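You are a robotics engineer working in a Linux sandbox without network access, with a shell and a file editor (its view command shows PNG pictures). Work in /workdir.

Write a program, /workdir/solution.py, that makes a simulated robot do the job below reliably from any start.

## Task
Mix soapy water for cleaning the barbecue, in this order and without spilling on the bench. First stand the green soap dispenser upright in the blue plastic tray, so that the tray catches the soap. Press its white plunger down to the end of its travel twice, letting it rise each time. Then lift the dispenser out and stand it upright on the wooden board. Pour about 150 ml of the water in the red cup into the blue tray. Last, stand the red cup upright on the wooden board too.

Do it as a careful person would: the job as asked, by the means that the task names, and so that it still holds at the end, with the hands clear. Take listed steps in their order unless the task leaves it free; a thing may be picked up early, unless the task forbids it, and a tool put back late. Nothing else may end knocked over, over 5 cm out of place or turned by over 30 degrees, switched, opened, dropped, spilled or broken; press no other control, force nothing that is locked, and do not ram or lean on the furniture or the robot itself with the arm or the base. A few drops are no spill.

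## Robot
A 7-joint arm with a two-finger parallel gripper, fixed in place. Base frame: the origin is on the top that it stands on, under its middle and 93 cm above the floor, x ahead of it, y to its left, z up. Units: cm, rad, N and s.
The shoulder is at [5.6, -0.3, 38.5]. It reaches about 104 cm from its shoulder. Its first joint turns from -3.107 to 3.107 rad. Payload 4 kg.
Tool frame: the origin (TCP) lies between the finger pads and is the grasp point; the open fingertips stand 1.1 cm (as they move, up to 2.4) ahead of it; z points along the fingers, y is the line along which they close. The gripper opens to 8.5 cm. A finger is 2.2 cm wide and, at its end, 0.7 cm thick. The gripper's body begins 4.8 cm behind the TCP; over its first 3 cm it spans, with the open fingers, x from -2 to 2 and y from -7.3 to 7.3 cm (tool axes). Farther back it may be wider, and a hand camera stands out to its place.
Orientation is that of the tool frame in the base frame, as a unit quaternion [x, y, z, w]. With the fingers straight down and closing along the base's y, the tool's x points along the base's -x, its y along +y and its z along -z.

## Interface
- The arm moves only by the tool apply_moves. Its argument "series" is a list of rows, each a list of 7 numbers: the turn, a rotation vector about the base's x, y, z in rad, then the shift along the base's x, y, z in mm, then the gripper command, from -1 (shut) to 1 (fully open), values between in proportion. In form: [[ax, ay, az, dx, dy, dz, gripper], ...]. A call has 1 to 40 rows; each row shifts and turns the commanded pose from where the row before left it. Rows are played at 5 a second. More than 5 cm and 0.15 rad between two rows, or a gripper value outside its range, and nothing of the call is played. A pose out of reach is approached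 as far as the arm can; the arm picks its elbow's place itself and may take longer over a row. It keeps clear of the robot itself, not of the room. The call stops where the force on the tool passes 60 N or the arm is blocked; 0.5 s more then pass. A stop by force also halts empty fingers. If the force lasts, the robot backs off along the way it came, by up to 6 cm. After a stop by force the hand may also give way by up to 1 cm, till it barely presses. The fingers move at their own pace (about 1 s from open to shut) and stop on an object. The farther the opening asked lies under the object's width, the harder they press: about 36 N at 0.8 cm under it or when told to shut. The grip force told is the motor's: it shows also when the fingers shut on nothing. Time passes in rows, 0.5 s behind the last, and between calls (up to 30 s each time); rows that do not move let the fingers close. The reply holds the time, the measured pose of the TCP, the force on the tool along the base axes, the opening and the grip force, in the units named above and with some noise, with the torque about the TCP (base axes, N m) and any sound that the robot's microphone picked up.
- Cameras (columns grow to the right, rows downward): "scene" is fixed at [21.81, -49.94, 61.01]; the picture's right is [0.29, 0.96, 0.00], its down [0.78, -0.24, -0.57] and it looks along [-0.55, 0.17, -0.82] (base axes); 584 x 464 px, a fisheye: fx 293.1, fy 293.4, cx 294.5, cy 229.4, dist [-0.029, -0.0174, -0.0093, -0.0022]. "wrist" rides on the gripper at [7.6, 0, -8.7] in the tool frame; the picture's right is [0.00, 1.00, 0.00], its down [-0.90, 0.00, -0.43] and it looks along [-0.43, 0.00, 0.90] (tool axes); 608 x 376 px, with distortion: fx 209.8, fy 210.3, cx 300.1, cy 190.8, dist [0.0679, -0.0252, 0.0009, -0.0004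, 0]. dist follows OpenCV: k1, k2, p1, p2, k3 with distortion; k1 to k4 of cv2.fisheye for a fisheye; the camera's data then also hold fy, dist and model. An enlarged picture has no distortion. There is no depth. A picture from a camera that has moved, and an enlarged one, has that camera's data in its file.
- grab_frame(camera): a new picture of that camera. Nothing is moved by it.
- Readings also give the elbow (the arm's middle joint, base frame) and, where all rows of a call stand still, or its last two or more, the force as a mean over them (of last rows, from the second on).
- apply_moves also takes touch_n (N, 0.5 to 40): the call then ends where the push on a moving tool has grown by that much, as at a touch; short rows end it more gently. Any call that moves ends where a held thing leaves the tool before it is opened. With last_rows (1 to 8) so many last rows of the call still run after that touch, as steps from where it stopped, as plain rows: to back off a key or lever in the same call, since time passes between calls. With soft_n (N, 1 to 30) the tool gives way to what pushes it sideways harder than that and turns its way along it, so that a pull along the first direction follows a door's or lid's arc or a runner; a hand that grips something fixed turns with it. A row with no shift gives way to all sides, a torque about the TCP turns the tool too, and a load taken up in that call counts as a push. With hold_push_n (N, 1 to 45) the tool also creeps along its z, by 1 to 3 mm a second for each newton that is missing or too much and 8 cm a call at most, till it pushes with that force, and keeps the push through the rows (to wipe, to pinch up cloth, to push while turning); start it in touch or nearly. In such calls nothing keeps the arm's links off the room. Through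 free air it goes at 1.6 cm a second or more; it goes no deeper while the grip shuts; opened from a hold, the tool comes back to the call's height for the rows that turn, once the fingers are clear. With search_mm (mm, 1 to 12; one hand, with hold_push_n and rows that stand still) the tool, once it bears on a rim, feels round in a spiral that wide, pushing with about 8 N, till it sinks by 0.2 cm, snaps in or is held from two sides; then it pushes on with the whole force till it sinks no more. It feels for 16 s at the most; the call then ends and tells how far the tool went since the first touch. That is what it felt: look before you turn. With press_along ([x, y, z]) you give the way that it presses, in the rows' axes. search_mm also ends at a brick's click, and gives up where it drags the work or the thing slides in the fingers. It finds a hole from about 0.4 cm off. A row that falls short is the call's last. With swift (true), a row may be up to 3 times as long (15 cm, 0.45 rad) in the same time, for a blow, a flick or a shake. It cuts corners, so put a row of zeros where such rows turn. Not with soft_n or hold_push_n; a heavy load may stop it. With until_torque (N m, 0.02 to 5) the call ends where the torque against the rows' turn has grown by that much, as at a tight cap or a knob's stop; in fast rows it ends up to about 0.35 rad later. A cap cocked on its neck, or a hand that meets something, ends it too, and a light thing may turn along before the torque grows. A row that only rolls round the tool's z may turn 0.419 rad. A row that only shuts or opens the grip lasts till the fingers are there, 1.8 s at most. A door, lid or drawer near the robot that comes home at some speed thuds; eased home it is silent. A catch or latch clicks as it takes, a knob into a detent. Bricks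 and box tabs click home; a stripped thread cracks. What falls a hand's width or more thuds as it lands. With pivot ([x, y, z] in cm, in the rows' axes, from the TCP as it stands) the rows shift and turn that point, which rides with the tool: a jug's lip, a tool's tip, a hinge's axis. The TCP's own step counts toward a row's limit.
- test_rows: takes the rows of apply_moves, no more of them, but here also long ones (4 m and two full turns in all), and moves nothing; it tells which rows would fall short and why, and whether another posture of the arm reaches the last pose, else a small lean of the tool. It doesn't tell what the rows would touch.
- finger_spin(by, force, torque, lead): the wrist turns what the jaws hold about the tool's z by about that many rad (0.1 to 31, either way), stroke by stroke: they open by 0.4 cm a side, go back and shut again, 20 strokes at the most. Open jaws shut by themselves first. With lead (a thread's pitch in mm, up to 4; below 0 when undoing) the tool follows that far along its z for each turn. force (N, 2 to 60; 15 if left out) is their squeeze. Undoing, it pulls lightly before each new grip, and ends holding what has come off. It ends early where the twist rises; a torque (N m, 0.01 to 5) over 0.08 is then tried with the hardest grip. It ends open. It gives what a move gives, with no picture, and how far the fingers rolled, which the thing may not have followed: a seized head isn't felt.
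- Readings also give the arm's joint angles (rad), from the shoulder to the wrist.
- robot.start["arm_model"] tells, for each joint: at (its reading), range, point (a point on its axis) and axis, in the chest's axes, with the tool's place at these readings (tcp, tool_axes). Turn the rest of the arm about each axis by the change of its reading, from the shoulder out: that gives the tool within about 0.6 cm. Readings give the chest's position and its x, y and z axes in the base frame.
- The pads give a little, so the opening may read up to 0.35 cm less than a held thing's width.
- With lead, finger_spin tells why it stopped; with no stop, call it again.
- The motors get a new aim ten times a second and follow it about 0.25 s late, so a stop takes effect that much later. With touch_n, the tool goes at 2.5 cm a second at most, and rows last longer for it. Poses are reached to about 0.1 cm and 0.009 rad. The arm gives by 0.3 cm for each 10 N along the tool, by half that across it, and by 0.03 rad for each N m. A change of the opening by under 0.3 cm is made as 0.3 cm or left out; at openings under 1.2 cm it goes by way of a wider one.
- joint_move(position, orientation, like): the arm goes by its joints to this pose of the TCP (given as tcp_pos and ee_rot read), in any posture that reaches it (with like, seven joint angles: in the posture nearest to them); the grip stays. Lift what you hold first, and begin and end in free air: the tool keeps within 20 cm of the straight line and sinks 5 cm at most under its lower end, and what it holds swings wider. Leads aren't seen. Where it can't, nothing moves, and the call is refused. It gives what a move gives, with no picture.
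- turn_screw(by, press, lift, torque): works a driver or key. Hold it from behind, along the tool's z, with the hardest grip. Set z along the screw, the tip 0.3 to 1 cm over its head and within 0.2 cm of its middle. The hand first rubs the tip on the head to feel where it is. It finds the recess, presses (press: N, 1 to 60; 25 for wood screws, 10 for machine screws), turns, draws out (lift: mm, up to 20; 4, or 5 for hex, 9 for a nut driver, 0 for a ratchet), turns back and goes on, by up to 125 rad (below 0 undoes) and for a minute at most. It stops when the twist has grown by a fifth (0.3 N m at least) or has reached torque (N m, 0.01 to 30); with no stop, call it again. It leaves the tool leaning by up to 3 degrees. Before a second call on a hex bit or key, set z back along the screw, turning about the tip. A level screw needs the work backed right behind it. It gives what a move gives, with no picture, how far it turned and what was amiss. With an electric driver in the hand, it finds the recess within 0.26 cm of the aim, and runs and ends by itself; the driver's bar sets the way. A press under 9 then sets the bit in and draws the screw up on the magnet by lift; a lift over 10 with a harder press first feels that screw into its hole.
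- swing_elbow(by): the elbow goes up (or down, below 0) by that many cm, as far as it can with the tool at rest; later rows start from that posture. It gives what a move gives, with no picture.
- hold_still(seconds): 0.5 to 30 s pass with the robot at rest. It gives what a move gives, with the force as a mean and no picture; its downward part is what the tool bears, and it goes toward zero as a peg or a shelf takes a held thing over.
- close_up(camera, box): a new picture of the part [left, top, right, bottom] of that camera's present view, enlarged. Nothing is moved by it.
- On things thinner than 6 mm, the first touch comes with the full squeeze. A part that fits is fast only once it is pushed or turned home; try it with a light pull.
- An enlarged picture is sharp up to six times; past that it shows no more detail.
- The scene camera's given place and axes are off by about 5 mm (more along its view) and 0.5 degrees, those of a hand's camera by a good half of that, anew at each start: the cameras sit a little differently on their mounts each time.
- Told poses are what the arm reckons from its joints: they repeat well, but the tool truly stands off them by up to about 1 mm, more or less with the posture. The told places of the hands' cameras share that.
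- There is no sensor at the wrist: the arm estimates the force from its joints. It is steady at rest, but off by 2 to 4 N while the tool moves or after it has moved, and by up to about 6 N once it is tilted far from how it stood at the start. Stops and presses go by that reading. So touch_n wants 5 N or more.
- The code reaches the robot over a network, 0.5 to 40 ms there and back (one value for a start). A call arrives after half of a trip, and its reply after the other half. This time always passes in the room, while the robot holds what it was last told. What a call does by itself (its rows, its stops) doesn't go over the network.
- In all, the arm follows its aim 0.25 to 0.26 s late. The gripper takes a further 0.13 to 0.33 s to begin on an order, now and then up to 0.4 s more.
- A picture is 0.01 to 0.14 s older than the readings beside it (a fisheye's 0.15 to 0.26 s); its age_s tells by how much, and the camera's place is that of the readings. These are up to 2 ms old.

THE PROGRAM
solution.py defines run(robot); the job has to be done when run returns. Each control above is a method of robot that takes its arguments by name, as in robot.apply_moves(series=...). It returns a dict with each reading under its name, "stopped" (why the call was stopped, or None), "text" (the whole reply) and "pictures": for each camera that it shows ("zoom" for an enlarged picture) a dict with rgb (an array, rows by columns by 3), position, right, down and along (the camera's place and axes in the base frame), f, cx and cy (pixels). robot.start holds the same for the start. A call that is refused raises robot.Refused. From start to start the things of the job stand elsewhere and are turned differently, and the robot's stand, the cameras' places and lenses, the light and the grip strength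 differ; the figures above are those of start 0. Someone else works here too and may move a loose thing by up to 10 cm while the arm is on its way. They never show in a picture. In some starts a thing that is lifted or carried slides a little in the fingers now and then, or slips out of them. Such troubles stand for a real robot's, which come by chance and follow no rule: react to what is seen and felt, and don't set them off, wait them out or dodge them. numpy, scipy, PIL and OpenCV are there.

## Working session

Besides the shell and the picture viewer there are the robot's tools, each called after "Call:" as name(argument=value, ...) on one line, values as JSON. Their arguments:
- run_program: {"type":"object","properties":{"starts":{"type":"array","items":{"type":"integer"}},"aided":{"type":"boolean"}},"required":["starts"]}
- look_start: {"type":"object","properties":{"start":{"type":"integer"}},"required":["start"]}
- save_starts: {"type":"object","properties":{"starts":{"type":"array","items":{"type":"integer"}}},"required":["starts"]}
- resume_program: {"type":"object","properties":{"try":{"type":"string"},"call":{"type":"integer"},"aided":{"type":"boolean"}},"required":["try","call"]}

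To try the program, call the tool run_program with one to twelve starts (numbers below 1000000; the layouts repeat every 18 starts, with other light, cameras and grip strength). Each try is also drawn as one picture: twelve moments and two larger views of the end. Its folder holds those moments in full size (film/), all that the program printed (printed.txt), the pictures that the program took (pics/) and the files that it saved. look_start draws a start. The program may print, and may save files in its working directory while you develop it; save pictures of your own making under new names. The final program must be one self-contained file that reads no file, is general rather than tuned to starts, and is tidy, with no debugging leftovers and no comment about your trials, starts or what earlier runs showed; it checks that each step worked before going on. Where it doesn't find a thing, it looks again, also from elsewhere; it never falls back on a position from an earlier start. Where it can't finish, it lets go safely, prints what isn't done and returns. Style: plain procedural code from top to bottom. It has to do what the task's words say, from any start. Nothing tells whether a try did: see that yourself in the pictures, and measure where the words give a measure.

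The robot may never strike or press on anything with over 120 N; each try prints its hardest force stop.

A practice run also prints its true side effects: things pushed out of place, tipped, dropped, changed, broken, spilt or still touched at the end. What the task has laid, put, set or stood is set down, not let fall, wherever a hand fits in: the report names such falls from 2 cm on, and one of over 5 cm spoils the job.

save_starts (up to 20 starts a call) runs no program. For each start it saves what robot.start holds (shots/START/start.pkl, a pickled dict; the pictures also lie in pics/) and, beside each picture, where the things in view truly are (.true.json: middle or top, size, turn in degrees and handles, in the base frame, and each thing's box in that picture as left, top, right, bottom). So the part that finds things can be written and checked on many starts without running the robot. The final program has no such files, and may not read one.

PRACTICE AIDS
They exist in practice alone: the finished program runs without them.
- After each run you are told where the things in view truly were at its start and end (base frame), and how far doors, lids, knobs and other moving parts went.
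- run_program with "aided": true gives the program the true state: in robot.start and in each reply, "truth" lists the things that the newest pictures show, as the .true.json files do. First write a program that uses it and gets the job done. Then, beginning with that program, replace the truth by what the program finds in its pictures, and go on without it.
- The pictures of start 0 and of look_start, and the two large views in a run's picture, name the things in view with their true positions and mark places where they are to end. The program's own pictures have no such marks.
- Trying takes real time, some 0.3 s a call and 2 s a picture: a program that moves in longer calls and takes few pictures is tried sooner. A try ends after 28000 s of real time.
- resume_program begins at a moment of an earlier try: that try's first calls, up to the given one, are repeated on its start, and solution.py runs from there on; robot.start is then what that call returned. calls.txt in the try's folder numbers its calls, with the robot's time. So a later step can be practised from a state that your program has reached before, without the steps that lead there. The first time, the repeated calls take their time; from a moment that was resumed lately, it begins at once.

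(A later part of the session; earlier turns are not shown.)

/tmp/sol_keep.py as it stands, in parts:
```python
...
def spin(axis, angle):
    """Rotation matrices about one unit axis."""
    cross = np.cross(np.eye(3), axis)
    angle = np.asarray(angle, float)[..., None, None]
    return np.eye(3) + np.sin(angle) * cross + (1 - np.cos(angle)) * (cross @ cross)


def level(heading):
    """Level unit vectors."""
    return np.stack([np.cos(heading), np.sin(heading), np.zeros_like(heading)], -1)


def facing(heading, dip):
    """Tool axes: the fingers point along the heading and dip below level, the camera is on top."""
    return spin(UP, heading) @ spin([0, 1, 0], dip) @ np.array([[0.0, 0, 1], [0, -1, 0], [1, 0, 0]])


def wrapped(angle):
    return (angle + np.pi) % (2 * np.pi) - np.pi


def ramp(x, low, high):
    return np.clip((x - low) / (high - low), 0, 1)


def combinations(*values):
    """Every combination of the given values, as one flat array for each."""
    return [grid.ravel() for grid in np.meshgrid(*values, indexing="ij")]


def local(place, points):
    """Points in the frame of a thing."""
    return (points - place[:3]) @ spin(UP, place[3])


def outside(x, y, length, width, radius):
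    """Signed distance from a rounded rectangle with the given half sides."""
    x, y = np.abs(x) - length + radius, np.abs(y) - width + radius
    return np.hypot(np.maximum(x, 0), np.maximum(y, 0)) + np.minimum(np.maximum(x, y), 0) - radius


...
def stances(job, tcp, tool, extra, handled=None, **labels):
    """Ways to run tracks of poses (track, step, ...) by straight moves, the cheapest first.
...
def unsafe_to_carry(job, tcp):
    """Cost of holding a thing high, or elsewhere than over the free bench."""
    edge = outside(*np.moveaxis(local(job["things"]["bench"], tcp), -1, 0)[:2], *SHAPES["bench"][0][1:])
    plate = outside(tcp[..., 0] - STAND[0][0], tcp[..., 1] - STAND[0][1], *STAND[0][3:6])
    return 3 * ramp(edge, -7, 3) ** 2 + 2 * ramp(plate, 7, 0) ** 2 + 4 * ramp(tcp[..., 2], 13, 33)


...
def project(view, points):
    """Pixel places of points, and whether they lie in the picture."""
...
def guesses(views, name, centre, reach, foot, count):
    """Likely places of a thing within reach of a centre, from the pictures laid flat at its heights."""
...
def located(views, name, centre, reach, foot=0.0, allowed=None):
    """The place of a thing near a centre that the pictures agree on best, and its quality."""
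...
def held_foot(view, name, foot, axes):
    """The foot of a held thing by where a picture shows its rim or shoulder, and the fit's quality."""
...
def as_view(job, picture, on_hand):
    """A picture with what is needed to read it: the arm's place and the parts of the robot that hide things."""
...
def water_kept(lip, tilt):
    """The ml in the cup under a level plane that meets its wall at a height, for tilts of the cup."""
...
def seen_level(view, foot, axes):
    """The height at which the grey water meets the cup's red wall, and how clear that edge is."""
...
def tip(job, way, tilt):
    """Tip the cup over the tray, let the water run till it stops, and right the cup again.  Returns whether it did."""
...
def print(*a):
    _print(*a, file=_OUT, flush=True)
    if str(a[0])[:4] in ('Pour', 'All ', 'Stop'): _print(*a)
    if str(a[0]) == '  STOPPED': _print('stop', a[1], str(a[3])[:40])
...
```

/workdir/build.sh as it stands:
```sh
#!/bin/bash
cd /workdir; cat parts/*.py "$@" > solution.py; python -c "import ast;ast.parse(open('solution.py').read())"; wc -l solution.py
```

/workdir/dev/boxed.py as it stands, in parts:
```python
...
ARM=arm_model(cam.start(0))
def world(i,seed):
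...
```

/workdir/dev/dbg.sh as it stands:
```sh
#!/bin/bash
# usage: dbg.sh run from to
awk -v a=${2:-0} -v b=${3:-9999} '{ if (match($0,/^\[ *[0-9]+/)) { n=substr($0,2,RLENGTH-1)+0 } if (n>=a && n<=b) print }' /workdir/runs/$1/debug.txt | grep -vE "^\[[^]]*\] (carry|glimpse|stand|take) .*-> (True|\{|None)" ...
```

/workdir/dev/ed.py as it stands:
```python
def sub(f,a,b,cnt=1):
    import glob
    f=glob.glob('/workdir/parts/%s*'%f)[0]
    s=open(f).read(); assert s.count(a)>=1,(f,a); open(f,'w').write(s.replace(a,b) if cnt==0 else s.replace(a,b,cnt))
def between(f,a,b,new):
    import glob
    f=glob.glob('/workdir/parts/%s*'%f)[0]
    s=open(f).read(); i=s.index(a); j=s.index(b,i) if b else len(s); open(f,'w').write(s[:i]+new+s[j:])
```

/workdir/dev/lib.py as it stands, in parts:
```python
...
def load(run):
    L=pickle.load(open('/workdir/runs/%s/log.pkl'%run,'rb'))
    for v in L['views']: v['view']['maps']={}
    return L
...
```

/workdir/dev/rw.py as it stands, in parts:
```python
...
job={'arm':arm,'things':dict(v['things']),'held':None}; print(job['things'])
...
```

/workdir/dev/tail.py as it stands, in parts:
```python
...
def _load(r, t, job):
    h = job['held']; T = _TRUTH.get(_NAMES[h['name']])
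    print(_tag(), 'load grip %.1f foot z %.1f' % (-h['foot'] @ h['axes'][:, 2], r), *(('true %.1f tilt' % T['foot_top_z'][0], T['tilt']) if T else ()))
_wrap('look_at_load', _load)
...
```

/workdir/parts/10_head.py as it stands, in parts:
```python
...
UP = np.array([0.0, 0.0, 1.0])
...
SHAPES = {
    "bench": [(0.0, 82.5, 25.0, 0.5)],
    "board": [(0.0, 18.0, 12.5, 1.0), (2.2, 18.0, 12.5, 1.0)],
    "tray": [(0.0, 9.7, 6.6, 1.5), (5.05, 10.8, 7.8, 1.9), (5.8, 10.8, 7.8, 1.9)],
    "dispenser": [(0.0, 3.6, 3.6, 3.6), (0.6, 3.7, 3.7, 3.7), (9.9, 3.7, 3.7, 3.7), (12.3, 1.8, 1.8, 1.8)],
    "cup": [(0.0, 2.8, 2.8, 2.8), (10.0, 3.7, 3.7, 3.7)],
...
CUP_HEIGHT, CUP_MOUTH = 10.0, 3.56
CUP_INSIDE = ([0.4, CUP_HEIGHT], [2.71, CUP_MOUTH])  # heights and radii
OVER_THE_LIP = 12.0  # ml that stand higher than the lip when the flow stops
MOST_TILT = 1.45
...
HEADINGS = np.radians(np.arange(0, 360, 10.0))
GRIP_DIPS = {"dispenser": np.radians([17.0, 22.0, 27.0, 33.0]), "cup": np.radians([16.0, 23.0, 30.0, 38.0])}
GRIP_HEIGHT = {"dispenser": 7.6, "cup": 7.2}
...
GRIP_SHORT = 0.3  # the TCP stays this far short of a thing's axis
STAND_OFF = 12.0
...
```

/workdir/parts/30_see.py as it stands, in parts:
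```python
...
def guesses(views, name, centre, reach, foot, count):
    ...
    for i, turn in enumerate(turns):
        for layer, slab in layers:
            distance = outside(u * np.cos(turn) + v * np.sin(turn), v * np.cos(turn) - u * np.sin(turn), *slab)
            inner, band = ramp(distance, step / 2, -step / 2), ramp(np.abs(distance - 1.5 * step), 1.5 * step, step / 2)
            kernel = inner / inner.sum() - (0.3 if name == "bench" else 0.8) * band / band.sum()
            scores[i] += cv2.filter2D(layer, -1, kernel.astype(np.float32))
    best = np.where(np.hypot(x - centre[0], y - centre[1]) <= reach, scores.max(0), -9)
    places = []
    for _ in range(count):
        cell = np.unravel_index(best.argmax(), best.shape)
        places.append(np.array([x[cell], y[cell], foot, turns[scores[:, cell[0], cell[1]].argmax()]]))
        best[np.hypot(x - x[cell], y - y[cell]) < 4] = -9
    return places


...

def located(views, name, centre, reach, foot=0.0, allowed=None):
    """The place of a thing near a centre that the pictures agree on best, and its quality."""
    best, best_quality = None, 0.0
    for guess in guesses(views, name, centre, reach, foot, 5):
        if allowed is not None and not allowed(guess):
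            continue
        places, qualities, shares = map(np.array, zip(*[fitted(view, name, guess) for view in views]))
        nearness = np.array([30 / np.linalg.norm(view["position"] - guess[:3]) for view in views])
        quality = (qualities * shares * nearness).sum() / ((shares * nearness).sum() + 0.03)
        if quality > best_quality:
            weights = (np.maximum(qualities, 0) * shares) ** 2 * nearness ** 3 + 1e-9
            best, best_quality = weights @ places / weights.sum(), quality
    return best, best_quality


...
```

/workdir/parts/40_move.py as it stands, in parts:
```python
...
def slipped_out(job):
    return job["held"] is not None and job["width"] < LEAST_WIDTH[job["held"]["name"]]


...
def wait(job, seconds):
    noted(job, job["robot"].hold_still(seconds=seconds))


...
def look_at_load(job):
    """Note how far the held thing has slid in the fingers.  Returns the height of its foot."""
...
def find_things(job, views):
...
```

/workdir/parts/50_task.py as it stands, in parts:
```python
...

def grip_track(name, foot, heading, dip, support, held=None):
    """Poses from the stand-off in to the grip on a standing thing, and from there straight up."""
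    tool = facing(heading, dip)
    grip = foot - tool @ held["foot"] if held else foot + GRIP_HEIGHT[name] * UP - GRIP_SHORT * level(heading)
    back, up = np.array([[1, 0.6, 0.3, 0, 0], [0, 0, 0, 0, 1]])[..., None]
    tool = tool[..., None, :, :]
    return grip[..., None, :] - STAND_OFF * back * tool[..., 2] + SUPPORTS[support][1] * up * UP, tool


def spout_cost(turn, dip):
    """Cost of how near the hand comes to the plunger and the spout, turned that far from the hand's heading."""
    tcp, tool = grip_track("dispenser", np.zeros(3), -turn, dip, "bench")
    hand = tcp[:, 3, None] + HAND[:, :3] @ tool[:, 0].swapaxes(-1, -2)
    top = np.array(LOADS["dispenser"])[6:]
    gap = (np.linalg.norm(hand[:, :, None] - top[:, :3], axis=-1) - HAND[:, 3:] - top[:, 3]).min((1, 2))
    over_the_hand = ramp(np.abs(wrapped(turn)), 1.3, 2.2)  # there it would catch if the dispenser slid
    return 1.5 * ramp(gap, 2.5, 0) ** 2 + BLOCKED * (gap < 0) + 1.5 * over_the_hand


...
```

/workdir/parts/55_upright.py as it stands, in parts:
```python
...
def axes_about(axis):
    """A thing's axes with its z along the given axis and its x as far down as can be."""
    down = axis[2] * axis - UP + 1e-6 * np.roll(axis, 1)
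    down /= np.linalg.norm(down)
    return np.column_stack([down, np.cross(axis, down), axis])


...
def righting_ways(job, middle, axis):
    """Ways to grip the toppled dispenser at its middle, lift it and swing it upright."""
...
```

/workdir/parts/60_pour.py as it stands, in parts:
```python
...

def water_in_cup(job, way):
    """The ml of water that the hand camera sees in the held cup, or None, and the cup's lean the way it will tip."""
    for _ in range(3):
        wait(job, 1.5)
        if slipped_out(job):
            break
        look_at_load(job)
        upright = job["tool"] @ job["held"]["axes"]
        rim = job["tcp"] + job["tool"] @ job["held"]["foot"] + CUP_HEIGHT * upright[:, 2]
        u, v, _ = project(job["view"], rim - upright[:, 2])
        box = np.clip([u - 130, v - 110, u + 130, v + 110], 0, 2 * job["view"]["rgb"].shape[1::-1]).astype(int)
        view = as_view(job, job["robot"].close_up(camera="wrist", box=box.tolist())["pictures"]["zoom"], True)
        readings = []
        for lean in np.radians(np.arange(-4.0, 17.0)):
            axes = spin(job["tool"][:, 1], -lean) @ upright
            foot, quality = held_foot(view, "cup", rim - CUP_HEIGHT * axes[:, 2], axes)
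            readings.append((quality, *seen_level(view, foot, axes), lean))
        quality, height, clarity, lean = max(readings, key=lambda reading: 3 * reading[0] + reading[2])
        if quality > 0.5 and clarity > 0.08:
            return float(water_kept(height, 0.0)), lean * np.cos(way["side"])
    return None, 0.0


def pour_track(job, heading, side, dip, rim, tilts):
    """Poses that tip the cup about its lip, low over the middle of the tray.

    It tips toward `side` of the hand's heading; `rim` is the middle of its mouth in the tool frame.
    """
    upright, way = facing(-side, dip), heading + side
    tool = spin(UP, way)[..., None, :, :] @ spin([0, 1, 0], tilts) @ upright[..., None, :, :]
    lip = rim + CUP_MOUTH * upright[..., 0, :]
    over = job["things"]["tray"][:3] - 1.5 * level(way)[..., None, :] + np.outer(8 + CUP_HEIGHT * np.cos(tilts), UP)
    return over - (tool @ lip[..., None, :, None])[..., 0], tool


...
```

```bash
cd /workdir/dev && python - <<'E'
from ed import *
sub('10','''GRIP_DIPS = {"dispenser": np.radians([17.0, 22.0, 27.0, 33.0]), "cup": np.radians([16.0, 23.0, 30.0, 38.0])}''',
 '''GRIP_DIPS = {"dispenser": np.radians([17, 22, 27, 33, 42, 48]), "cup": np.radians([16, 23, 30, 38])}''')
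sub('50','''    grip = foot - tool @ held["foot"] if held else foot + GRIP_HEIGHT[name] * UP - GRIP_SHORT * level(heading)
''','''    height = GRIP_HEIGHT[name] + steepness(dip)[..., None]
    grip = foot - tool @ held["foot"] if held else foot + height * UP - GRIP_SHORT * level(heading)
''')
sub('50','''def grip_track(''','''def steepness(dip):
    """From 0 to 1 for the steep grips that are kept for cramped places; they lie up to 1 cm higher on the thing."""
    return ramp(np.asarray(dip), 0.67, 0.8)


def grip_track(''')
sub('50','''+ 1.5 * over_the_hand''','''+ 1.5 * over_the_hand + 2.5 * steepness(dip)''')
sub('30','''    for guess in guesses(views, name, centre, reach, foot, 5):
        if allowed is not None and not allowed(guess):
            continue
''','''    for guess in list(filter(allowed, guesses(views, name, centre, reach, foot, 40)))[:count]:
''')
sub('30','''def located(views, name, centre, reach, foot=0.0, allowed=None):
    """The place of a thing near a centre that the pictures agree on best, and its quality."""
    best, best_quality = None, 0.0
''','''def located(views, name, centre, reach, foot, allowed):
    """The allowed place of a thing near a centre that the pictures agree on best, and its quality."""
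    best, best_quality, count = None, 0.0, 3 + len(views) // 2
''')
sub('30','''    for _ in range(count):
        cell''','''    while len(places) < count and best.max() > -9:
        cell''')
E
grep -n "located(" ../parts/*; time OMP_NUM_THREADS=1 python boxed.py "[(i,s) for i in range(18) for s in range(9)]+[(0,s) for s in range(9,30)]"; OMP_NUM_THREADS=1 python - <<'E'
from lib import *
t=np.radians([0,45,90,135,180])
for d in (27,33,42,48): print(d,spout_cost(t,np.radians(d)+0*t))
L=load('026_start303'); job={'things':{'bench':np.array([38,26.,0,L['views'][-1]['things']['bench'][3]])}}
t=time.time(); find_things(job,[v['view'] for v in L['views']][:6]); print(job['things'],time.time()-t)
E
```

```text
../parts/30_see.py:185:def located(views, name, centre, reach, foot, allowed):
../parts/40_move.py:109:        other, other_quality = located([view], name, old, 13, old[2], lambda p: on_free_bench(job, name, p))
../parts/40_move.py:241:        place, quality = located(views, name, things["bench"], 84, 0.0, lambda p: on_free_bench(job, name, p))
(0, 0) dispenser n=70 cost 6.2 dip 48 [ 5.24 32.71]
(0, 5) dispenser n=48 cost 6.4 dip 48 [ 5.98 32.18]
(0, 6) dispenser n=37 cost 4.8 dip 42 [ 6.82 38.25]
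(0, 7) dispenser n=72 cost 6.1 dip 42 [ 5.5  32.83]
(7, 6) dispenser n=33 cost 4.7 dip 42 [ 6.2  46.77]
(12, 2) cup n=2 cost 7.2 dip 16 [104.72  -9.86]
(12, 6) dispenser n=8 cost 25.2 dip 17 [103.57  16.63]
(13, 2) dispenser n=122 cost 8.8 dip 17 [101.14  16.48]
(13, 4) dispenser n=92 cost 9.3 dip 17 [100.48  20.45]
(0, 9) dispenser n=73 cost 6.4 dip 48 [ 5.43 32.25]
(0, 16) dispenser n=52 cost 5.2 dip 42 [ 6.26 36.17]
(0, 18) dispenser n=48 cost 4.9 dip 42 [ 7.22 37.9 ]
(0, 20) dispenser n=28 cost 6.1 dip 42 [11.98 35.27]
(0, 21) dispenser n=76 cost 5.9 dip 42 [ 5.5  32.27]
(0, 22) dispenser n=29 cost 6.4 dip 42 [ 9.65 33.67]
(0, 28) dispenser n=32 cost 6.3 dip 42 [ 9.68 33.96]
(0, 29) dispenser n=43 cost 6.4 dip 48 [ 5.23 32.06]
283 cases
27 [ 0.01  0.01  0.46  1.71 53.  ]
33 [ 0.25  0.25  0.7   1.99 53.  ]
42 [ 1.78  1.78  2.23  3.85 54.21]
48 [ 2.94  2.94  3.39 55.5  55.5 ]
{'bench': array([38.  , 26.  ,  0.  ,  0.79]), 'tray': array([34.91, 43.68,  0.  ,  0.67]), 'board': array([35.53,  7.77,  0.  ,  0.71]), 'dispenser': array([58.1 , 43.99,  0.  ,  4.75]), 'cup': array([63.23, 55.63,  0.  ,  0.  ]), 'bottle': array([93.69, 66.33,  0.  ,  2.74])} 3.9138474464416504
real	1m35.701s
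user	3m4.913s
sys	0m2.104s
```

```bash
cd /workdir/dev && python - <<'E'
from ed import *
sub('30','3 + len(views) // 2','4 + len(views) // 2')
E
cat > steep.py <<'E'

_spout_cost = spout_cost
def spout_cost(turn, dip): return _spout_cost(turn, dip) + 8 * (dip < 0.8)
E
cd .. && ./build.sh dev/tail.py dev/steep.py
```

```text
1485 solution.py
```

Call:
run_program(starts=[0,18,5,7,2,14], aided=true)

```text
start 0: the program ran to its end; ended at 302 s after 193 calls; force stops 0; side effects: none; picture: runs/027_start0/film.png
truly, at the start (base frame, cm): dish soap dispenser middle [5.4, 32.6, 6.6], turned -31.0 degrees; blue plastic tray middle [25.7, -12.6, 2.8], turned -171.0 degrees; dish soap pump middle [4.8, 31.5, 16.5], slid to -0.0 (shut 0.0, open 1.3); wooden board middle [18.2, -54.5, 1.1], turned -151.0 degrees; plastic cup middle [16.7, 28.0, 5.0], turned 10.0 degrees
truly, at the end (base frame, cm): dish soap dispenser middle [28.2, -49.6, 8.8], turned 29.0 degrees; blue plastic tray middle [25.7, -12.6, 2.8], turned -171.0 degrees; dish soap pump middle [28.8, -50.7, 18.7], slid to -0.0 (shut 0.0, open 1.3); wooden board middle [18.2, -54.5, 1.1], turned -151.0 degrees; plastic cup middle [9.0, -59.7, 7.2], turned -139.0 degrees
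truly, parts that move: dish soap pump slides from 0 (shut) to 13 (open) mm: -0 at the start, -0 to 13 on the way, -0 at the end; left grill knob turns from 0 (shut) to 180 (open) degrees: 0 at the start, 0 to 0 on the way, 0 at the end
Poured about 144 of 201 ml.
All steps are done.

start 18: the program ran to its end; ended at 360 s after 232 calls; force stops 0; side effects: none; picture: runs/027_start18/film.png
truly, at the start (base frame, cm): dish soap dispenser middle [5.4, 32.6, 6.6], turned -31.0 degrees; blue plastic tray middle [25.7, -12.6, 2.8], turned -171.0 degrees; dish soap pump middle [4.8, 31.5, 16.5], slid to -0.0 (shut 0.0, open 1.3); wooden board middle [18.2, -54.5, 1.1], turned -151.0 degrees; plastic cup middle [16.7, 28.0, 5.0], turned 10.0 degrees
truly, at the end (base frame, cm): dish soap dispenser middle [27.9, -49.3, 8.8], turned -170.0 degrees; blue plastic tray middle [25.7, -12.6, 2.8], turned -171.0 degrees; dish soap pump middle [27.7, -48.1, 18.7], slid to -0.0 (shut 0.0, open 1.3); wooden board middle [18.2, -54.5, 1.1], turned -151.0 degrees; plastic cup middle [11.1, -52.4, 7.2], turned -121.0 degrees
truly, parts that move: dish soap pump slides from 0 (shut) to 13 (open) mm: -0 at the start, -0 to 13 on the way, -0 at the end; left grill knob turns from 0 (shut) to 180 (open) degrees: 0 at the start, 0 to 0 on the way, 0 at the end
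Poured about 147 of 198 ml.
All steps are done.

start 5: the program ran to its end; ended at 376 s after 241 calls; force stops 0; side effects: none; picture: runs/027_start5/film.png
truly, at the start (base frame, cm): dish soap dispenser middle [46.4, 30.5, 6.6], turned -164.0 degrees; blue plastic tray middle [25.5, 46.9, 2.8], turned 128.0 degrees; dish soap pump middle [46.0, 31.7, 16.5], slid to -0.0 (shut 0.0, open 1.3); wooden board middle [54.4, 69.1, 1.1], turned 94.0 degrees; plastic cup middle [4.9, 45.9, 5.0], turned 33.0 degrees
truly, at the end (base frame, cm): dish soap dispenser middle [54.8, 58.1, 8.8], turned 167.0 degrees; blue plastic tray middle [25.5, 46.9, 2.8], turned 128.0 degrees; dish soap pump middle [55.1, 59.3, 18.7], slid to -0.0 (shut 0.0, open 1.3); wooden board middle [54.4, 69.1, 1.1], turned 94.0 degrees; plastic cup middle [48.3, 74.6, 7.2], turned -100.0 degrees
truly, parts that move: dish soap pump slides from 0 (shut) to 13 (open) mm: -0 at the start, -0 to 13 on the way, -0 at the end
Poured about 154 of 202 ml.
All steps are done.

start 7: the program ran to its end; ended at 337 s after 222 calls; force stops 0; side effects: none; picture: runs/027_start7/film.png
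truly, at the start (base frame, cm): dish soap dispenser middle [1.9, 49.2, 6.6], turned 119.0 degrees; blue plastic tray middle [28.1, 13.7, 2.8], turned 132.0 degrees; dish soap pump middle [3.0, 49.8, 16.5], slid to -0.0 (shut 0.0, open 1.3); wooden board middle [17.3, -35.9, 1.1], turned 167.0 degrees; plastic cup middle [21.1, 44.0, 5.0], turned -91.0 degrees
truly, at the end (base frame, cm): dish soap dispenser middle [6.3, -33.9, 8.8], turned -73.0 degrees; blue plastic tray middle [28.1, 13.7, 2.8], turned 132.0 degrees; dish soap pump middle [5.1, -34.3, 18.7], slid to -0.0 (shut 0.0, open 1.3); wooden board middle [17.3, -35.9, 1.1], turned 167.0 degrees; plastic cup middle [27.6, -38.7, 7.2], turned -39.0 degrees
truly, parts that move: dish soap pump slides from 0 (shut) to 13 (open) mm: -0 at the start, -0 to 13 on the way, -0 at the end
Poured about 144 of 197 ml.
All steps are done.

start 2: the program ran to its end; ended at 301 s after 199 calls; force stops 0; side effects: none; picture: runs/027_start2/film.png
truly, at the start (base frame, cm): dish soap dispenser middle [28.8, -34.6, 6.6], turned -128.0 degrees; blue plastic tray middle [49.1, -39.0, 2.8], turned 62.0 degrees; dish soap pump middle [27.8, -33.8, 16.5], slid to -0.0 (shut 0.0, open 1.3); wooden board middle [72.8, -65.4, 1.1], turned -51.0 degrees; plastic cup middle [27.2, -13.0, 5.0], turned 14.0 degrees
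truly, at the end (base frame, cm): dish soap dispenser middle [70.9, -52.9, 8.8], turned 127.0 degrees; blue plastic tray middle [49.2, -39.0, 2.8], turned 62.0 degrees; dish soap pump middle [71.8, -52.2, 18.7], slid to -0.0 (shut 0.0, open 1.3); wooden board middle [72.8, -65.4, 1.1], turned -51.0 degrees; plastic cup middle [65.1, -64.3, 7.2], turned -88.0 degrees
truly, parts that move: dish soap pump slides from 0 (shut) to 13 (open) mm: -0 at the start, -0 to 13 on the way, -0 at the end; top bench drawer slides from 0 (shut) to 330 (open) mm: 0 at the start, 0 to 0 on the way, 0 at the end
Poured about 143 of 202 ml.
All steps are done.

start 14: the program ran to its end; ended at 326 s after 208 calls; force stops 0; side effects: none; picture: runs/027_start14/film.png
truly, at the start (base frame, cm): dish soap dispenser middle [20.2, 34.2, 6.6], turned -167.0 degrees; blue plastic tray middle [28.9, 13.7, 2.8], turned -175.0 degrees; dish soap pump middle [19.9, 35.4, 16.5], slid to -0.0 (shut 0.0, open 1.3); wooden board middle [3.2, -36.3, 1.1], turned 111.0 degrees; plastic cup middle [18.5, 45.7, 5.0], turned 62.0 degrees; washing-up liquid middle [25.0, 65.2, 11.3], turned 0.0 degrees
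truly, at the end (base frame, cm): dish soap dispenser middle [-0.7, -26.2, 8.8], turned 148.0 degrees; blue plastic tray middle [28.9, 13.7, 2.8], turned -175.0 degrees; dish soap pump middle [-0.1, -25.2, 18.7], slid to -0.0 (shut 0.0, open 1.3); wooden board middle [3.2, -36.3, 1.1], turned 111.0 degrees; plastic cup middle [7.1, -46.9, 7.2], turned -93.0 degrees
truly, parts that move: dish soap pump slides from 0 (shut) to 13 (open) mm: -0 at the start, -0 to 13 on the way, -0 at the end
Poured about 162 of 202 ml.
All steps are done.
```

```bash
cd /workdir && for s in 0 18 5 7 2 14; do echo "== $s"; grep -E "load|water|tip |STOPPED|REFUSED|UNSEEN|off plan|glimpse" runs/027_start$s/debug.txt | sed -E 's/\[ *([0-9]+) +[0-9.]+s\]/\1/; s/load grip/g/; s/foot z/z/; s/  +/ /g' | cut -c1-60 | paste -sd'|' ; done; python - <<'E'
import pickle
L=pickle.load(open('/workdir/runs/027_start14/log.pkl','rb'))
print(L['views'][-1]['truth']['plastic cup'], L['views'][-1]['truth']['blue plastic tray'])
E
```

```text
== 0
45 g 8.7 z 5.5 true 5.5 tilt 0|67 g 8.7 z 8.9 true 8.9 tilt 0|115 g 8.5 z 8.8 true 8.8 tilt 0|124 g 8.5 z 6.7 true 6.7 tilt 0|145 g 7.2 z 5.5 true 5.4 tilt 0|156 g 7.2 z 8.0 true 7.9 tilt 0|157 water 201 lean 0 true tilt 0|161 tip 72.0|163 g 7.2 z 7.9 true 7.9 tilt 0|164 water 57 lean 0 true tilt 0|178 g 7.2 z 6.8 true 6.7 tilt 0|183 g 7.2 z 2.3 true 2.2 tilt 0
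== 18
64 g 8.6 z 5.5 true 5.5 tilt 1|78 g 8.6 z 8.9 true 8.8 tilt 0| REFUSED 87 joint_move it found no way there; nothing moved|140 g 8.7 z 8.9 true 8.9 tilt 0|149 g 8.7 z 6.7 true 6.7 tilt 0|171 g 7.2 z 5.5 true 5.5 tilt 0|188 glimpse ['tray'] -> True tcp [ 13.93 -35.87 13.96] w 7.0|189 g 7.2 z 6.8 true 6.7 tilt 0|201 g 7.2 z 8.0 true 7.9 tilt 0|202 water 198 lean 0 true tilt 0|206 tip 72.6|208 g 7.2 z 7.9 true 7.8 tilt 1|209 water 52 lean 0 true tilt 1|220 g 7.2 z 6.8 true 6.7 tilt 0
== 5
68 g 8.6 z 5.6 true 5.6 tilt 0|79 g 8.6 z 8.9 true 7.9 tilt 1|84 g 8.6 z 1.4 true 0.4 tilt 0|131 g 8.7 z 8.9 true 8.8 tilt 1|144 glimpse ['board'] -> True tcp [39.01 58.64 13.95] w 7.4 |145 g 8.7 z 5.3 true 4.9 tilt 1| off plan 149 [ 0.87 0.97 -0. 1.47 -0.03 -0.03 0.03] [0.878,|151 g 8.7 z 6.6 true 5.7 tilt 1|156 g 8.7 z 3.1 true 2.2 tilt 1|177 g 7.3 z 5.5 true 5.5 tilt 0|186 glimpse ['tray'] -> True tcp [24.34 27.84 13.98] w 7.05 |187 g 7.3 z 6.6 true 6.7 tilt 0|200 g 7.4 z 7.8 true 7.9 tilt 0|201 water 202 lean 0 true tilt 0|205 tip 71.6|207 g 7.3 z 8.0 true 7.9 tilt 2|208 water 66 lean -1 true tilt 2|212 tip 74.8|214 g 7.1 z 8.2 true 8.2 tilt 1|215 water 48 lean -1 true tilt 1|226 glimpse ['board'] -> True tcp [35.94 73.8 13.98] w 6.85 |227 g 6.7 z 7.2 true 7.2 tilt 1|231 g 6.7 z 6.8 true 6.7 tilt 1
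== 7
50 look tray(-0.05,-0.15,0) q0.96 s0.09 UNSEEN MOVED bott(-6|50 look boar(-0.16,-0.40,0) q0.00 s0.00 UNSEEN MOVED bott(-6|62 g 8.6 z 5.5 true 5.5 tilt 1|74 g 9.0 z 8.5 true 8.2 tilt 4|114 g 8.6 z 8.8 true 8.8 tilt 1|141 g 8.6 z 6.7 true 6.4 tilt 1|146 g 8.6 z 2.5 true 2.2 tilt 1|173 g 7.2 z 5.6 true 5.5 tilt 0|184 g 7.2 z 8.1 true 8.0 tilt 0|185 water 197 lean 1 true tilt 0|189 tip 72.3|191 g 7.1 z 8.0 true 7.9 tilt 0|192 water 53 lean 0 true tilt 0|209 g 6.7 z 7.1 true 6.9 tilt 3
== 2
47 look boar(0.70,0.48,0) q0.41 s0.09 UNSEEN MOVED tray(-0.2|61 g 8.7 z 5.6 true 5.5 tilt 0|73 g 8.7 z 8.9 true 8.8 tilt 0|122 g 8.7 z 8.9 true 8.8 tilt 0|135 g 8.7 z 6.8 true 6.8 tilt 0|156 g 7.3 z 5.5 true 5.5 tilt 0|174 g 7.3 z 7.9 true 8.0 tilt 0|175 water 202 lean 1 true tilt 0|179 tip 70.2|181 g 7.3 z 7.9 true 7.9 tilt 0|182 water 60 lean 0 true tilt 0|189 g 7.2 z 6.7 true 6.6 tilt 0
== 14
37 g 8.6 z 5.5 true 5.0 tilt 0|50 g 8.6 z 8.9 true 8.4 tilt 0|55 g 8.6 z 0.9 true 0.4 tilt 0|105 g 8.7 z 8.8 true 8.8 tilt 0|119 g 8.7 z 6.7 true 6.7 tilt 0|163 g 8.3 z 4.5 true 4.3 tilt 3|172 g 8.3 z 6.8 true 6.7 tilt 3|173 water 202 lean 1 true tilt 3|177 tip 70.9|179 g 8.4 z 8.0 true 7.9 tilt 3|180 water 40 lean 0 true tilt 3|195 g 8.2 z 6.8 true 6.6 tilt 3|200 g 8.2 z 2.4 true 2.2 tilt 2
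{'name': 'plastic cup', 'centre': [7.1, -46.9, 7.2], 'size': [7.4, 7.2, 10.0], 'yaw': -93.0, 'tilt': 0, 'foot_top_z': [2.2, 12.2]} {'name': 'blue plastic tray', 'centre': [28.9, 13.7, 2.8], 'size': [21.0, 15.0, 5.5], 'yaw': -175.0, 'tilt': 0, 'foot_top_z': [0.0, 5.5]}
```

```bash
cd /workdir/dev && grep -E "travel.*side" ../runs/027_start14/debug.txt ../runs/027_start5/debug.txt | cut -c1-150; cat > lean2.py <<'E'
from lib import *
import os, multiprocessing as mp
def one(run):
    L=load(run); out=[]
    for v in L['views']:
        V=v['view']
        if not(v['held'] and v['held']['name']=='cup' and 'dist' not in V or v['held'] and v['held']['name']=='cup' and V['f']>400): continue
        h=v['held']; up=V['tool']@h['axes']; rim=V['tcp']+V['tool']@h['foot']+CUP_HEIGHT*up[:,2]
        ay=V['tool'][:,1]; ax=np.cross(ay,UP); ax/=np.linalg.norm(ax)
        def rd(a,b):
            axes=spin(ax,np.radians(b))@spin(ay,-np.radians(a))@up
            foot,q=held_foot(V,'cup',rim-CUP_HEIGHT*axes[:,2],axes); hh,c=seen_level(V,foot,axes)
            return 3*q+c,a,b,float(water_kept(hh,0.)),q,c
        r1=max(rd(a,0) for a in range(-4,17)); r2=max(rd(r1[1],b) for b in range(-6,7)); r3=max(rd(a,r2[2]) for a in range(r1[1]-3,r1[1]+4))
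        out.append('%s n%d true %s g%.1f | lean %d ml %.0f q%.2f c%.2f | lean %d,%d ml %.0f q%.2f c%.2f'%(run,v['n'],v['truth'].get('plastic cup',{}).get('tilt'),-h['foot']@h['axes'][:,2],r1[1],*r1[3:],*r3[1:]))
    return out
if __name__=='__main__':
    runs=[r for r in sorted(os.listdir('/workdir/runs')) if r[:3] in sys.argv[1:] and os.path.exists('/workdir/runs/%s/log.pkl'%r)]
    for o in mp.Pool(2).map(one,runs): print('\n'.join(o))
E
time OMP_NUM_THREADS=1 python lean2.py 027 021
```

```text
../runs/027_start14/debug.txt:[169 266.8s] travel [] -> {'dip': 0.66, 'heading': 5.06, 'side': 0.79, 'cost': 3.17} tcp [24.39 16.06 15.19] w 7.13 q [ 
../runs/027_start5/debug.txt:[197 302.4s] travel [] -> {'dip': 0.66, 'heading': 2.44, 'side': 0.0, 'cost': 3.09} tcp [29.56 43.04 15.22] w 7.05 q [ 0.
021_start11 n169 true 0 g7.3 | lean 1 ml 198 q0.92 c0.42 | lean 1,0 ml 198 q0.92 c0.42
021_start11 n176 true 3 g6.6 | lean -3 ml 78 q0.96 c0.27 | lean -3,-1 ml 78 q0.97 c0.27
021_start11 n183 true 3 g6.6 | lean -3 ml 30 q0.97 c0.29 | lean -3,-1 ml 29 q0.97 c0.30
021_start13 n209 true 1 g7.4 | lean 1 ml 207 q0.90 c0.43 | lean 1,-1 ml 207 q0.90 c0.44
021_start13 n216 true 1 g6.9 | lean -1 ml 59 q0.93 c0.19 | lean -1,0 ml 59 q0.93 c0.19

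021_start16 n200 true 0 g7.3 | lean 1 ml 205 q0.91 c0.35 | lean 1,1 ml 207 q0.91 c0.35
021_start16 n207 true 0 g7.3 | lean 0 ml 63 q0.95 c0.25 | lean 0,0 ml 63 q0.95 c0.25
021_start17 n193 true 5 g7.4 | lean 5 ml 204 q0.91 c0.41 | lean 5,0 ml 204 q0.91 c0.41
021_start17 n200 true 5 g7.4 | lean 5 ml 56 q0.94 c0.28 | lean 5,0 ml 56 q0.94 c0.28
021_start4 n197 true 7 g7.1 | lean 7 ml 205 q0.91 c0.42 | lean 7,0 ml 205 q0.91 c0.42
021_start4 n204 true 7 g7.1 | lean 7 ml 57 q0.94 c0.29 | lean 7,0 ml 57 q0.94 c0.29
021_start5 n225 true 1 g7.3 | lean 1 ml 202 q0.93 c0.41 | lean 1,0 ml 202 q0.93 c0.41
021_start5 n232 true 3 g7.2 | lean 3 ml 50 q0.94 c0.23 | lean 3,0 ml 50 q0.94 c0.23
021_start7 n225 true 4 g7.2 | lean 4 ml 198 q0.93 c0.38 | lean 4,0 ml 198 q0.93 c0.38
021_start7 n232 true 4 g7.2 | lean 4 ml 53 q0.95 c0.25 | lean 4,0 ml 53 q0.95 c0.25
027_start0 n157 true 0 g7.2 | lean 0 ml 201 q0.93 c0.35 | lean 0,-1 ml 202 q0.93 c0.35
027_start0 n164 true 0 g7.2 | lean 0 ml 57 q0.94 c0.33 | lean 0,0 ml 57 q0.94 c0.33
027_start14 n173 true 3 g8.3 | lean 1 ml 202 q0.89 c0.41 | lean 1,-2 ml 202 q0.89 c0.43
027_start14 n180 true 3 g8.4 | lean 0 ml 40 q0.92 c0.14 | lean 2,-1 ml 58 q0.92 c0.19
027_start18 n202 true 0 g7.2 | lean 0 ml 198 q0.93 c0.40 | lean 0,0 ml 198 q0.93 c0.40
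027_start18 n209 true 1 g7.2 | lean 0 ml 52 q0.95 c0.29 | lean 0,0 ml 52 q0.95 c0.29
027_start2 n175 true 0 g7.3 | lean 2 ml 202 q0.91 c0.36 | lean 2,0 ml 202 q0.91 c0.36
027_start2 n182 true 0 g7.3 | lean 0 ml 60 q0.94 c0.25 | lean 0,0 ml 60 q0.94 c0.25
027_start5 n201 true 0 g7.4 | lean 0 ml 202 q0.92 c0.44 | lean 0,0 ml 202 q0.92 c0.44
027_start5 n208 true 2 g7.3 | lean -1 ml 66 q0.95 c0.19 | lean -1,-1 ml 63 q0.95 c0.26
027_start5 n215 true 1 g7.1 | lean -1 ml 48 q0.96 c0.32 | lean -1,0 ml 48 q0.96 c0.32
027_start7 n185 true 0 g7.2 | lean 1 ml 197 q0.94 c0.37 | lean 1,-1 ml 197 q0.94 c0.37
027_start7 n192 true 0 g7.1 | lean 0 ml 53 q0.95 c0.27 | lean 0,0 ml 53 q0.95 c0.27
real	0m24.910s
user	0m39.144s
sys	0m5.676s
```

```bash
cd /workdir/dev && python - <<'E'
from ed import *
between('60','def water_in_cup','def pour_track','''def cup_reading(view, rim, axes):
    """How well a cup with these axes fits the picture, the water's height in it, that edge's clarity and the axes."""
    foot, quality = held_foot(view, "cup", rim - CUP_HEIGHT * axes[:, 2], axes)
    return quality, *seen_level(view, foot, axes), axes


def water_in_cup(job, way):
    """The ml of water that the hand camera sees in the held cup, or None, and the cup's lean the way it will tip."""
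    ahead, left = level(way["heading"]), level(way["heading"] + np.pi / 2)
    for _ in range(3):
        wait(job, 1.5)
        if slipped_out(job):
            break
        look_at_load(job)
        axes = job["tool"] @ job["held"]["axes"]
        rim = job["tcp"] + job["tool"] @ job["held"]["foot"] + CUP_HEIGHT * axes[:, 2]
        u, v, _ = project(job["view"], rim - axes[:, 2])
        box = np.clip([u - 130, v - 110, u + 130, v + 110], 0, 2 * job["view"]["rgb"].shape[1::-1]).astype(int)
        view = as_view(job, job["robot"].close_up(camera="wrist", box=box.tolist())["pictures"]["zoom"], True)
        for hinge, degrees in ((left, range(-6, 17)), (ahead, range(-5, 6)), (left, range(-3, 4))):
            readings = [cup_reading(view, rim, spin(hinge, lean) @ axes) for lean in np.radians(degrees)]
            quality, height, clarity, axes = max(readings, key=lambda reading: 3 * reading[0] + reading[2])
        if quality > 0.5 and clarity > 0.08:
            return float(water_kept(height, 0.0)), np.arcsin(axes[:, 2] @ level(way["heading"] + way["side"]))
    return None, 0.0


''')
sub('10','OVER_THE_LIP = 12.0','OVER_THE_LIP = 14.0')
E
cat rw.py; OMP_NUM_THREADS=1 python lean2.py 026; dev=1; ./dbg.sh 025_start10 0 999 160 | tail -12
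```

```text
from lib import *
import lib
L=load('022_start6'); arm=arm_model(L)
v=[v for v in L['views'] if v['n']<=116][-1]
job={'arm':arm,'things':dict(v['things']),'held':None}; print(job['things'])
middle=np.array([-1.46,-35.29,3.57]); axis=np.array([-.95,-.3,-.02]); axis/=np.linalg.norm(axis)
print('gap to tray',outside(*local(job['things']['tray'],middle)[:2],10.8,7.8,1.9))
print(len(righting_ways(job,middle,axis)['cost']))
job['things'].pop('tray'); lib.support_at=lambda *a:'bench'
w=righting_ways(job,middle,axis); print(len(w['cost']),w['cost'][:5])

026_start304 n182 true None g7.1 | lean 7 ml 201 q0.93 c0.37 | lean 7,0 ml 201 q0.93 c0.37
026_start304 n189 true None g6.5 | lean 7 ml 50 q0.96 c0.31 | lean 7,0 ml 50 q0.96 c0.31
026_start305 n266 true None g7.0 | lean 2 ml 208 q0.92 c0.34 | lean 1,-1 ml 208 q0.92 c0.35
026_start305 n273 true None g6.4 | lean 0 ml 63 q0.96 c0.28 | lean 0,-1 ml 63 q0.96 c0.30

026_start307 n234 true None g7.4 | lean 9 ml 201 q0.90 c0.40 | lean 9,1 ml 201 q0.91 c0.40
026_start307 n241 true None g7.4 | lean 9 ml 53 q0.92 c0.26 | lean 9,0 ml 53 q0.92 c0.26
026_start308 n138 true None g7.2 | lean -2 ml 204 q0.94 c0.41 | lean -2,0 ml 204 q0.94 c0.41
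026_start308 n145 true None g7.2 | lean 0 ml 50 q0.97 c0.25 | lean 0,0 ml 50 q0.97 c0.25
026_start309 n190 true None g7.3 | lean 2 ml 197 q0.94 c0.38 | lean 2,0 ml 197 q0.94 c0.38
026_start309 n197 true None g7.3 | lean 0 ml 63 q0.96 c0.25 | lean 0,0 ml 63 q0.96 c0.25
026_start309 n204 true None g7.3 | lean 0 ml 50 q0.96 c0.33 | lean 0,0 ml 50 q0.96 c0.33
026_start310 n140 true None g7.3 | lean -1 ml 200 q0.94 c0.37 | lean -1,2 ml 200 q0.94 c0.38
026_start310 n147 true None g7.0 | lean -4 ml 88 q0.95 c0.13 | lean -6,0 ml 80 q0.96 c0.26
026_start310 n154 true None g7.0 | lean -4 ml 62 q0.95 c0.17 | lean -5,0 ml 58 q0.96 c0.23
026_start310 n161 true None g7.0 | lean -4 ml 48 q0.95 c0.12 | lean -6,-1 ml 36 q0.96 c0.28
026_start311 n168 true None g7.3 | lean 0 ml 201 q0.90 c0.46 | lean 0,-1 ml 201 q0.90 c0.45
026_start311 n175 true None g7.4 | lean 0 ml 58 q0.92 c0.22 | lean 0,0 ml 58 q0.92 c0.22
[105 168.8s] travel {cost: 2.39} tcp [41.21 21.68 15.5 ] w 7.42 q [-0.26 1.35 -0.9 1.29 0.14 1.45 2.15]
[105 168.8s] DROP kind 2
[108 173.6s] let_go None tcp [47.02 18.32 19.9 ] w 8.48 q [-0.25 1.33 -0.9 1.03 0.13 1.7 2.17]
[110 176.6s] travel {cost: 0.9} tcp [50.65 16.08 30.93] w 8.48 q [-0.07 0.76 -0.46 1.22 -0.01 1.51 2.29]
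[113 180.4s] travel {cost: 2.18} tcp [37.31 0.56 34.41] w 8.48 q [-0.62 0.25 -0.02 2.06 -0.66 1.24 2.35]
[120 191.9s] travel {cost: 1.65} tcp [24.26 27.77 27.01] w 8.48 q [ 1.23 0.47 -0.47 2.13 -2.23 -1.19 0.49]
 toppled [34.14 10.17 4.2 ] [-0.89 -0.45 0.01] q0.70 3.5s true [33.6, 9.9, 3.8] 90 pump [25.3, 4.5, 3.2]
[121 191.9s] look tray(-0.10,-0.15,-0) q0.98 s1.00 m0.3 MOVED disp(0.77,3.79,-100)
[121 191.9s] look boar(0.63,0.43,1) q0.40 s0.07 UNSEEN MOVED tray(-0.10,-0.15,-0) MOVED disp(0.77,3.79,-100)
[121 191.9s] stances n=0 best 50.00
[121 191.9s] travel None tcp [24.26 27.77 27.01] w 8.48 q [ 1.23 0.47 -0.47 2.13 -2.23 -1.19 0.49]
Stopped: found no way to the toppled dispenser. Not done: stand the dispenser in the tray; press its plunger twice; stand the dispenser on the board; pour the w
```

```bash
cd /workdir/dev && python - <<'E'
from ed import *
sub('60','range(-6, 17)','range(-14, 19, 2)')
E
cat > rw2.py <<'E'
from boxed import *
def two_stage(job, middle, axis, dips, z=16.5):
    dip, roll, yaw = combinations(dips, np.radians([0,20,-20,40,-40,60,-60]), np.radians(np.arange(-180, 181, 45)))
    grip = axes_about(axis) @ facing(roll, dip)
    turned = spin(UP, yaw) @ axis
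    hinge = np.cross(turned, UP); swing = hinge / np.linalg.norm(hinge, axis=1, keepdims=True) * np.arccos(axis[2])
    tool = np.stack([Rotation.from_rotvec(b * swing).as_matrix() @ spin(UP, a * yaw) @ grip for a, b in
       [(0,0)]*4+[(.2,0),(.4,0),(.6,0),(.8,0),(1,0),(1,.25),(1,.5),(1,.75),(1,1)]], 1)
    tcp = np.stack([middle - back * STAND_OFF * grip[..., 2] for back in (1, 0.5, 0)] + [np.broadcast_to([*middle[:2], z], swing.shape)] * 10, 1)
    extra = 0.5 * np.abs(yaw) + 4 * np.abs(grip[:, 2, 1]) + unsafe_to_carry(job, tcp[:, -1])
    return stances(job, tcp, tool, extra, "dispenser", dip=dip)
def one(a):
    th=world(a,0); rng=np.random.default_rng(a); d=th.pop('dispenser')
    for _ in range(200):
        base=[d,th['tray'],th['board']][rng.integers(3)]
        m=base[:3]+[*rng.normal(0,12,2),3.7]; ax=level(rng.uniform(0,6.3))
        pts=[m+s*ax for s in (-4,0,5,10)]
        if min(outside(*local(o,p)[:2],*SHAPES[n][-1][1:]) for n,o in th.items() if n!='bench' for p in pts)>4 and min(outside(p[0],p[1]-4.5,11.5,17.5,1) for p in pts)>4 and outside(*local(th['bench'],m)[:2],82,25,0)<-4 and np.hypot(m[0]-5.6,m[1])<95: break
    job={'arm':ARM,'things':th,'held':None}
    r=[len(righting_ways(job,m,ax)['cost'])>0, len(two_stage(job,m,ax,np.radians([22,27]))['cost'])>0,len(two_stage(job,m,ax,np.radians([8,22,36]))['cost'])>0]
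    return r, np.hypot(m[0]-5.6,m[1]), np.degrees(wrapped(np.arctan2(ax[1],ax[0])-np.arctan2(m[1],m[0]-5.6))), outside(*local(th['tray'],m)[:2],10.8,7.8,1.9)
if __name__=='__main__':
    import multiprocessing as mp
    R=mp.Pool(2).map(one,range(144),1); print(np.mean([r[0] for r in R],0))
    for r in R:
        if not all(r[0]): print(np.array(r[0],int),'r %.0f dir %.0f traygap %.0f'%r[1:])
E
time OMP_NUM_THREADS=1 python rw2.py
```

```text
[0.69 0.56 0.6 ]
[1 1 0] r 38 dir 119 traygap 47
[0 0 0] r 24 dir 149 traygap 19
[1 0 0] r 79 dir -137 traygap 13
[1 0 0] r 49 dir -145 traygap 37
[0 0 1] r 26 dir 95 traygap 12
[1 0 1] r 34 dir 19 traygap 7
[0 0 0] r 93 dir 33 traygap 20
[0 0 0] r 87 dir 51 traygap 8
[1 0 0] r 34 dir -113 traygap 17
[0 0 0] r 60 dir 155 traygap 6
[1 0 0] r 81 dir -143 traygap 21
[0 0 0] r 18 dir 30 traygap 15
[1 0 1] r 45 dir -130 traygap 9
[1 0 1] r 57 dir -94 traygap 7
[1 0 0] r 61 dir -96 traygap 42
[0 0 0] r 29 dir -167 traygap 17
[0 0 0] r 85 dir -14 traygap 13
[1 0 0] r 68 dir 130 traygap 47
[0 0 1] r 65 dir -21 traygap 20
[0 0 0] r 29 dir -152 traygap 46
[0 0 1] r 78 dir -72 traygap 17
[0 0 0] r 46 dir -154 traygap 51
[0 0 0] r 40 dir -56 traygap 5
[0 0 0] r 31 dir -53 traygap 6
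[0 0 1] r 45 dir -167 traygap 23
[1 0 0] r 26 dir -78 traygap 13
[0 0 0] r 92 dir 22 traygap 21
[0 0 0] r 92 dir -116 traygap 18
[0 0 0] r 64 dir 33 traygap 37
[0 0 0] r 92 dir 121 traygap 25
[0 0 0] r 24 dir 163 traygap 30
[0 0 0] r 20 dir -131 traygap 19
[0 0 0] r 76 dir 85 traygap 5
[0 0 0] r 90 dir 102 traygap 12
[0 0 0] r 83 dir -22 traygap 30
[0 0 0] r 91 dir -176 traygap 30
[1 0 0] r 69 dir 134 traygap 7
[0 0 0] r 76 dir 50 traygap 10
[0 0 0] r 27 dir -130 traygap 15
[0 0 0] r 27 dir -154 traygap 11
[1 0 0] r 55 dir -90 traygap 43
[0 0 0] r 21 dir -141 traygap 17
[1 1 0] r 39 dir -75 traygap 8
[0 0 0] r 91 dir 71 traygap 16
[1 0 0] r 20 dir -34 traygap 22
[0 0 0] r 95 dir -36 traygap 34
[1 0 0] r 29 dir -68 traygap 38
[0 0 0] r 25 dir -156 traygap 22
[0 0 0] r 28 dir 165 traygap 24
[1 0 1] r 44 dir -159 traygap 32
[1 0 0] r 26 dir -69 traygap 14
[0 0 0] r 83 dir 18 traygap 10
[0 0 0] r 88 dir 165 traygap 30
[0 0 0] r 57 dir 37 traygap 65
[0 0 0] r 29 dir -112 traygap 6
[1 0 1] r 50 dir -154 traygap 37
[1 0 0] r 25 dir -38 traygap 14
[0 0 0] r 90 dir 154 traygap 11
[1 1 0] r 40 dir -14 traygap 14
[0 0 0] r 77 dir 16 traygap 14
[0 0 0] r 88 dir 92 traygap 28
[1 0 1] r 61 dir -45 traygap 67
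[0 0 0] r 34 dir -111 traygap 19
[0 0 0] r 23 dir -122 traygap 12
[1 0 0] r 27 dir -24 traygap 12
[0 0 0] r 92 dir -12 traygap 14
[0 0 0] r 82 dir -86 traygap 24
real	0m23.729s
user	0m46.191s
sys	0m0.229s
```

```bash
cd /workdir/dev && python - <<'E'
s=open('rw2.py').read()
i=s.index('def two_stage'); j=s.index('def one')
s=s[:i]+'''def two_stage(job, middle, axis, dips, drop=()):
    dip, roll = combinations(dips, HEADINGS)
    tool = (axes_about(axis) @ facing(roll, dip))[:, None]
    back, up = np.array([[1, 0.5, 0, 0], [0, 0, 0, 1]])[..., None]
    tcp = middle - STAND_OFF * back * tool[..., 2] + 9 * up * UP
    job=dict(job,things={k:v for k,v in job['things'].items() if k not in drop})
    return stances(job, tcp, tool, 4 * np.abs(tool[:, 0, 2, 1]), "dispenser", dip=dip)
'''+s[j:]
s=s.replace("np.radians([22,27])","np.radians([17,22,27,33])").replace("np.radians([8,22,36])","np.radians([17,22,27,33]),('tray','board','cup','bottle')").replace("if not all(r[0])","if not r[0][1]")
open('rw2.py','w').write(s)
E
time OMP_NUM_THREADS=1 python rw2.py | paste -sd' ' | sed 's/traygap /g/g'
```

```text
[0.69 0.78 0.82] [0 0 0] r 24 dir 149 g19 [0 0 0] r 93 dir 33 g20 [0 0 0] r 87 dir 51 g8 [0 0 1] r 60 dir 155 g6 [0 0 0] r 29 dir -167 g17 [0 0 0] r 85 dir -14 g13 [0 0 0] r 29 dir -152 g46 [0 0 1] r 40 dir -56 g5 [0 0 1] r 31 dir -53 g6 [0 0 0] r 92 dir 22 g21 [0 0 0] r 92 dir -116 g18 [0 0 1] r 64 dir 33 g37 [0 0 0] r 92 dir 121 g25 [0 0 0] r 24 dir 163 g30 [0 0 0] r 20 dir -131 g19 [0 0 1] r 76 dir 85 g5 [0 0 0] r 90 dir 102 g12 [0 0 0] r 83 dir -22 g30 [0 0 0] r 91 dir -176 g30 [0 0 0] r 76 dir 50 g10 [0 0 0] r 27 dir -154 g11 [0 0 0] r 21 dir -141 g17 [0 0 0] r 91 dir 71 g16 [0 0 0] r 95 dir -36 g34 [0 0 0] r 25 dir -156 g22 [0 0 0] r 28 dir 165 g24 [0 0 0] r 83 dir 18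 g10 [0 0 1] r 29 dir -112 g6 [0 0 0] r 77 dir 16 g14 [0 0 0] r 88 dir 92 g28 [0 0 0] r 92 dir -12 g14 [0 0 0] r 82 dir -86 g24
real	0m10.832s
user	0m20.824s
sys	0m0.194s
```

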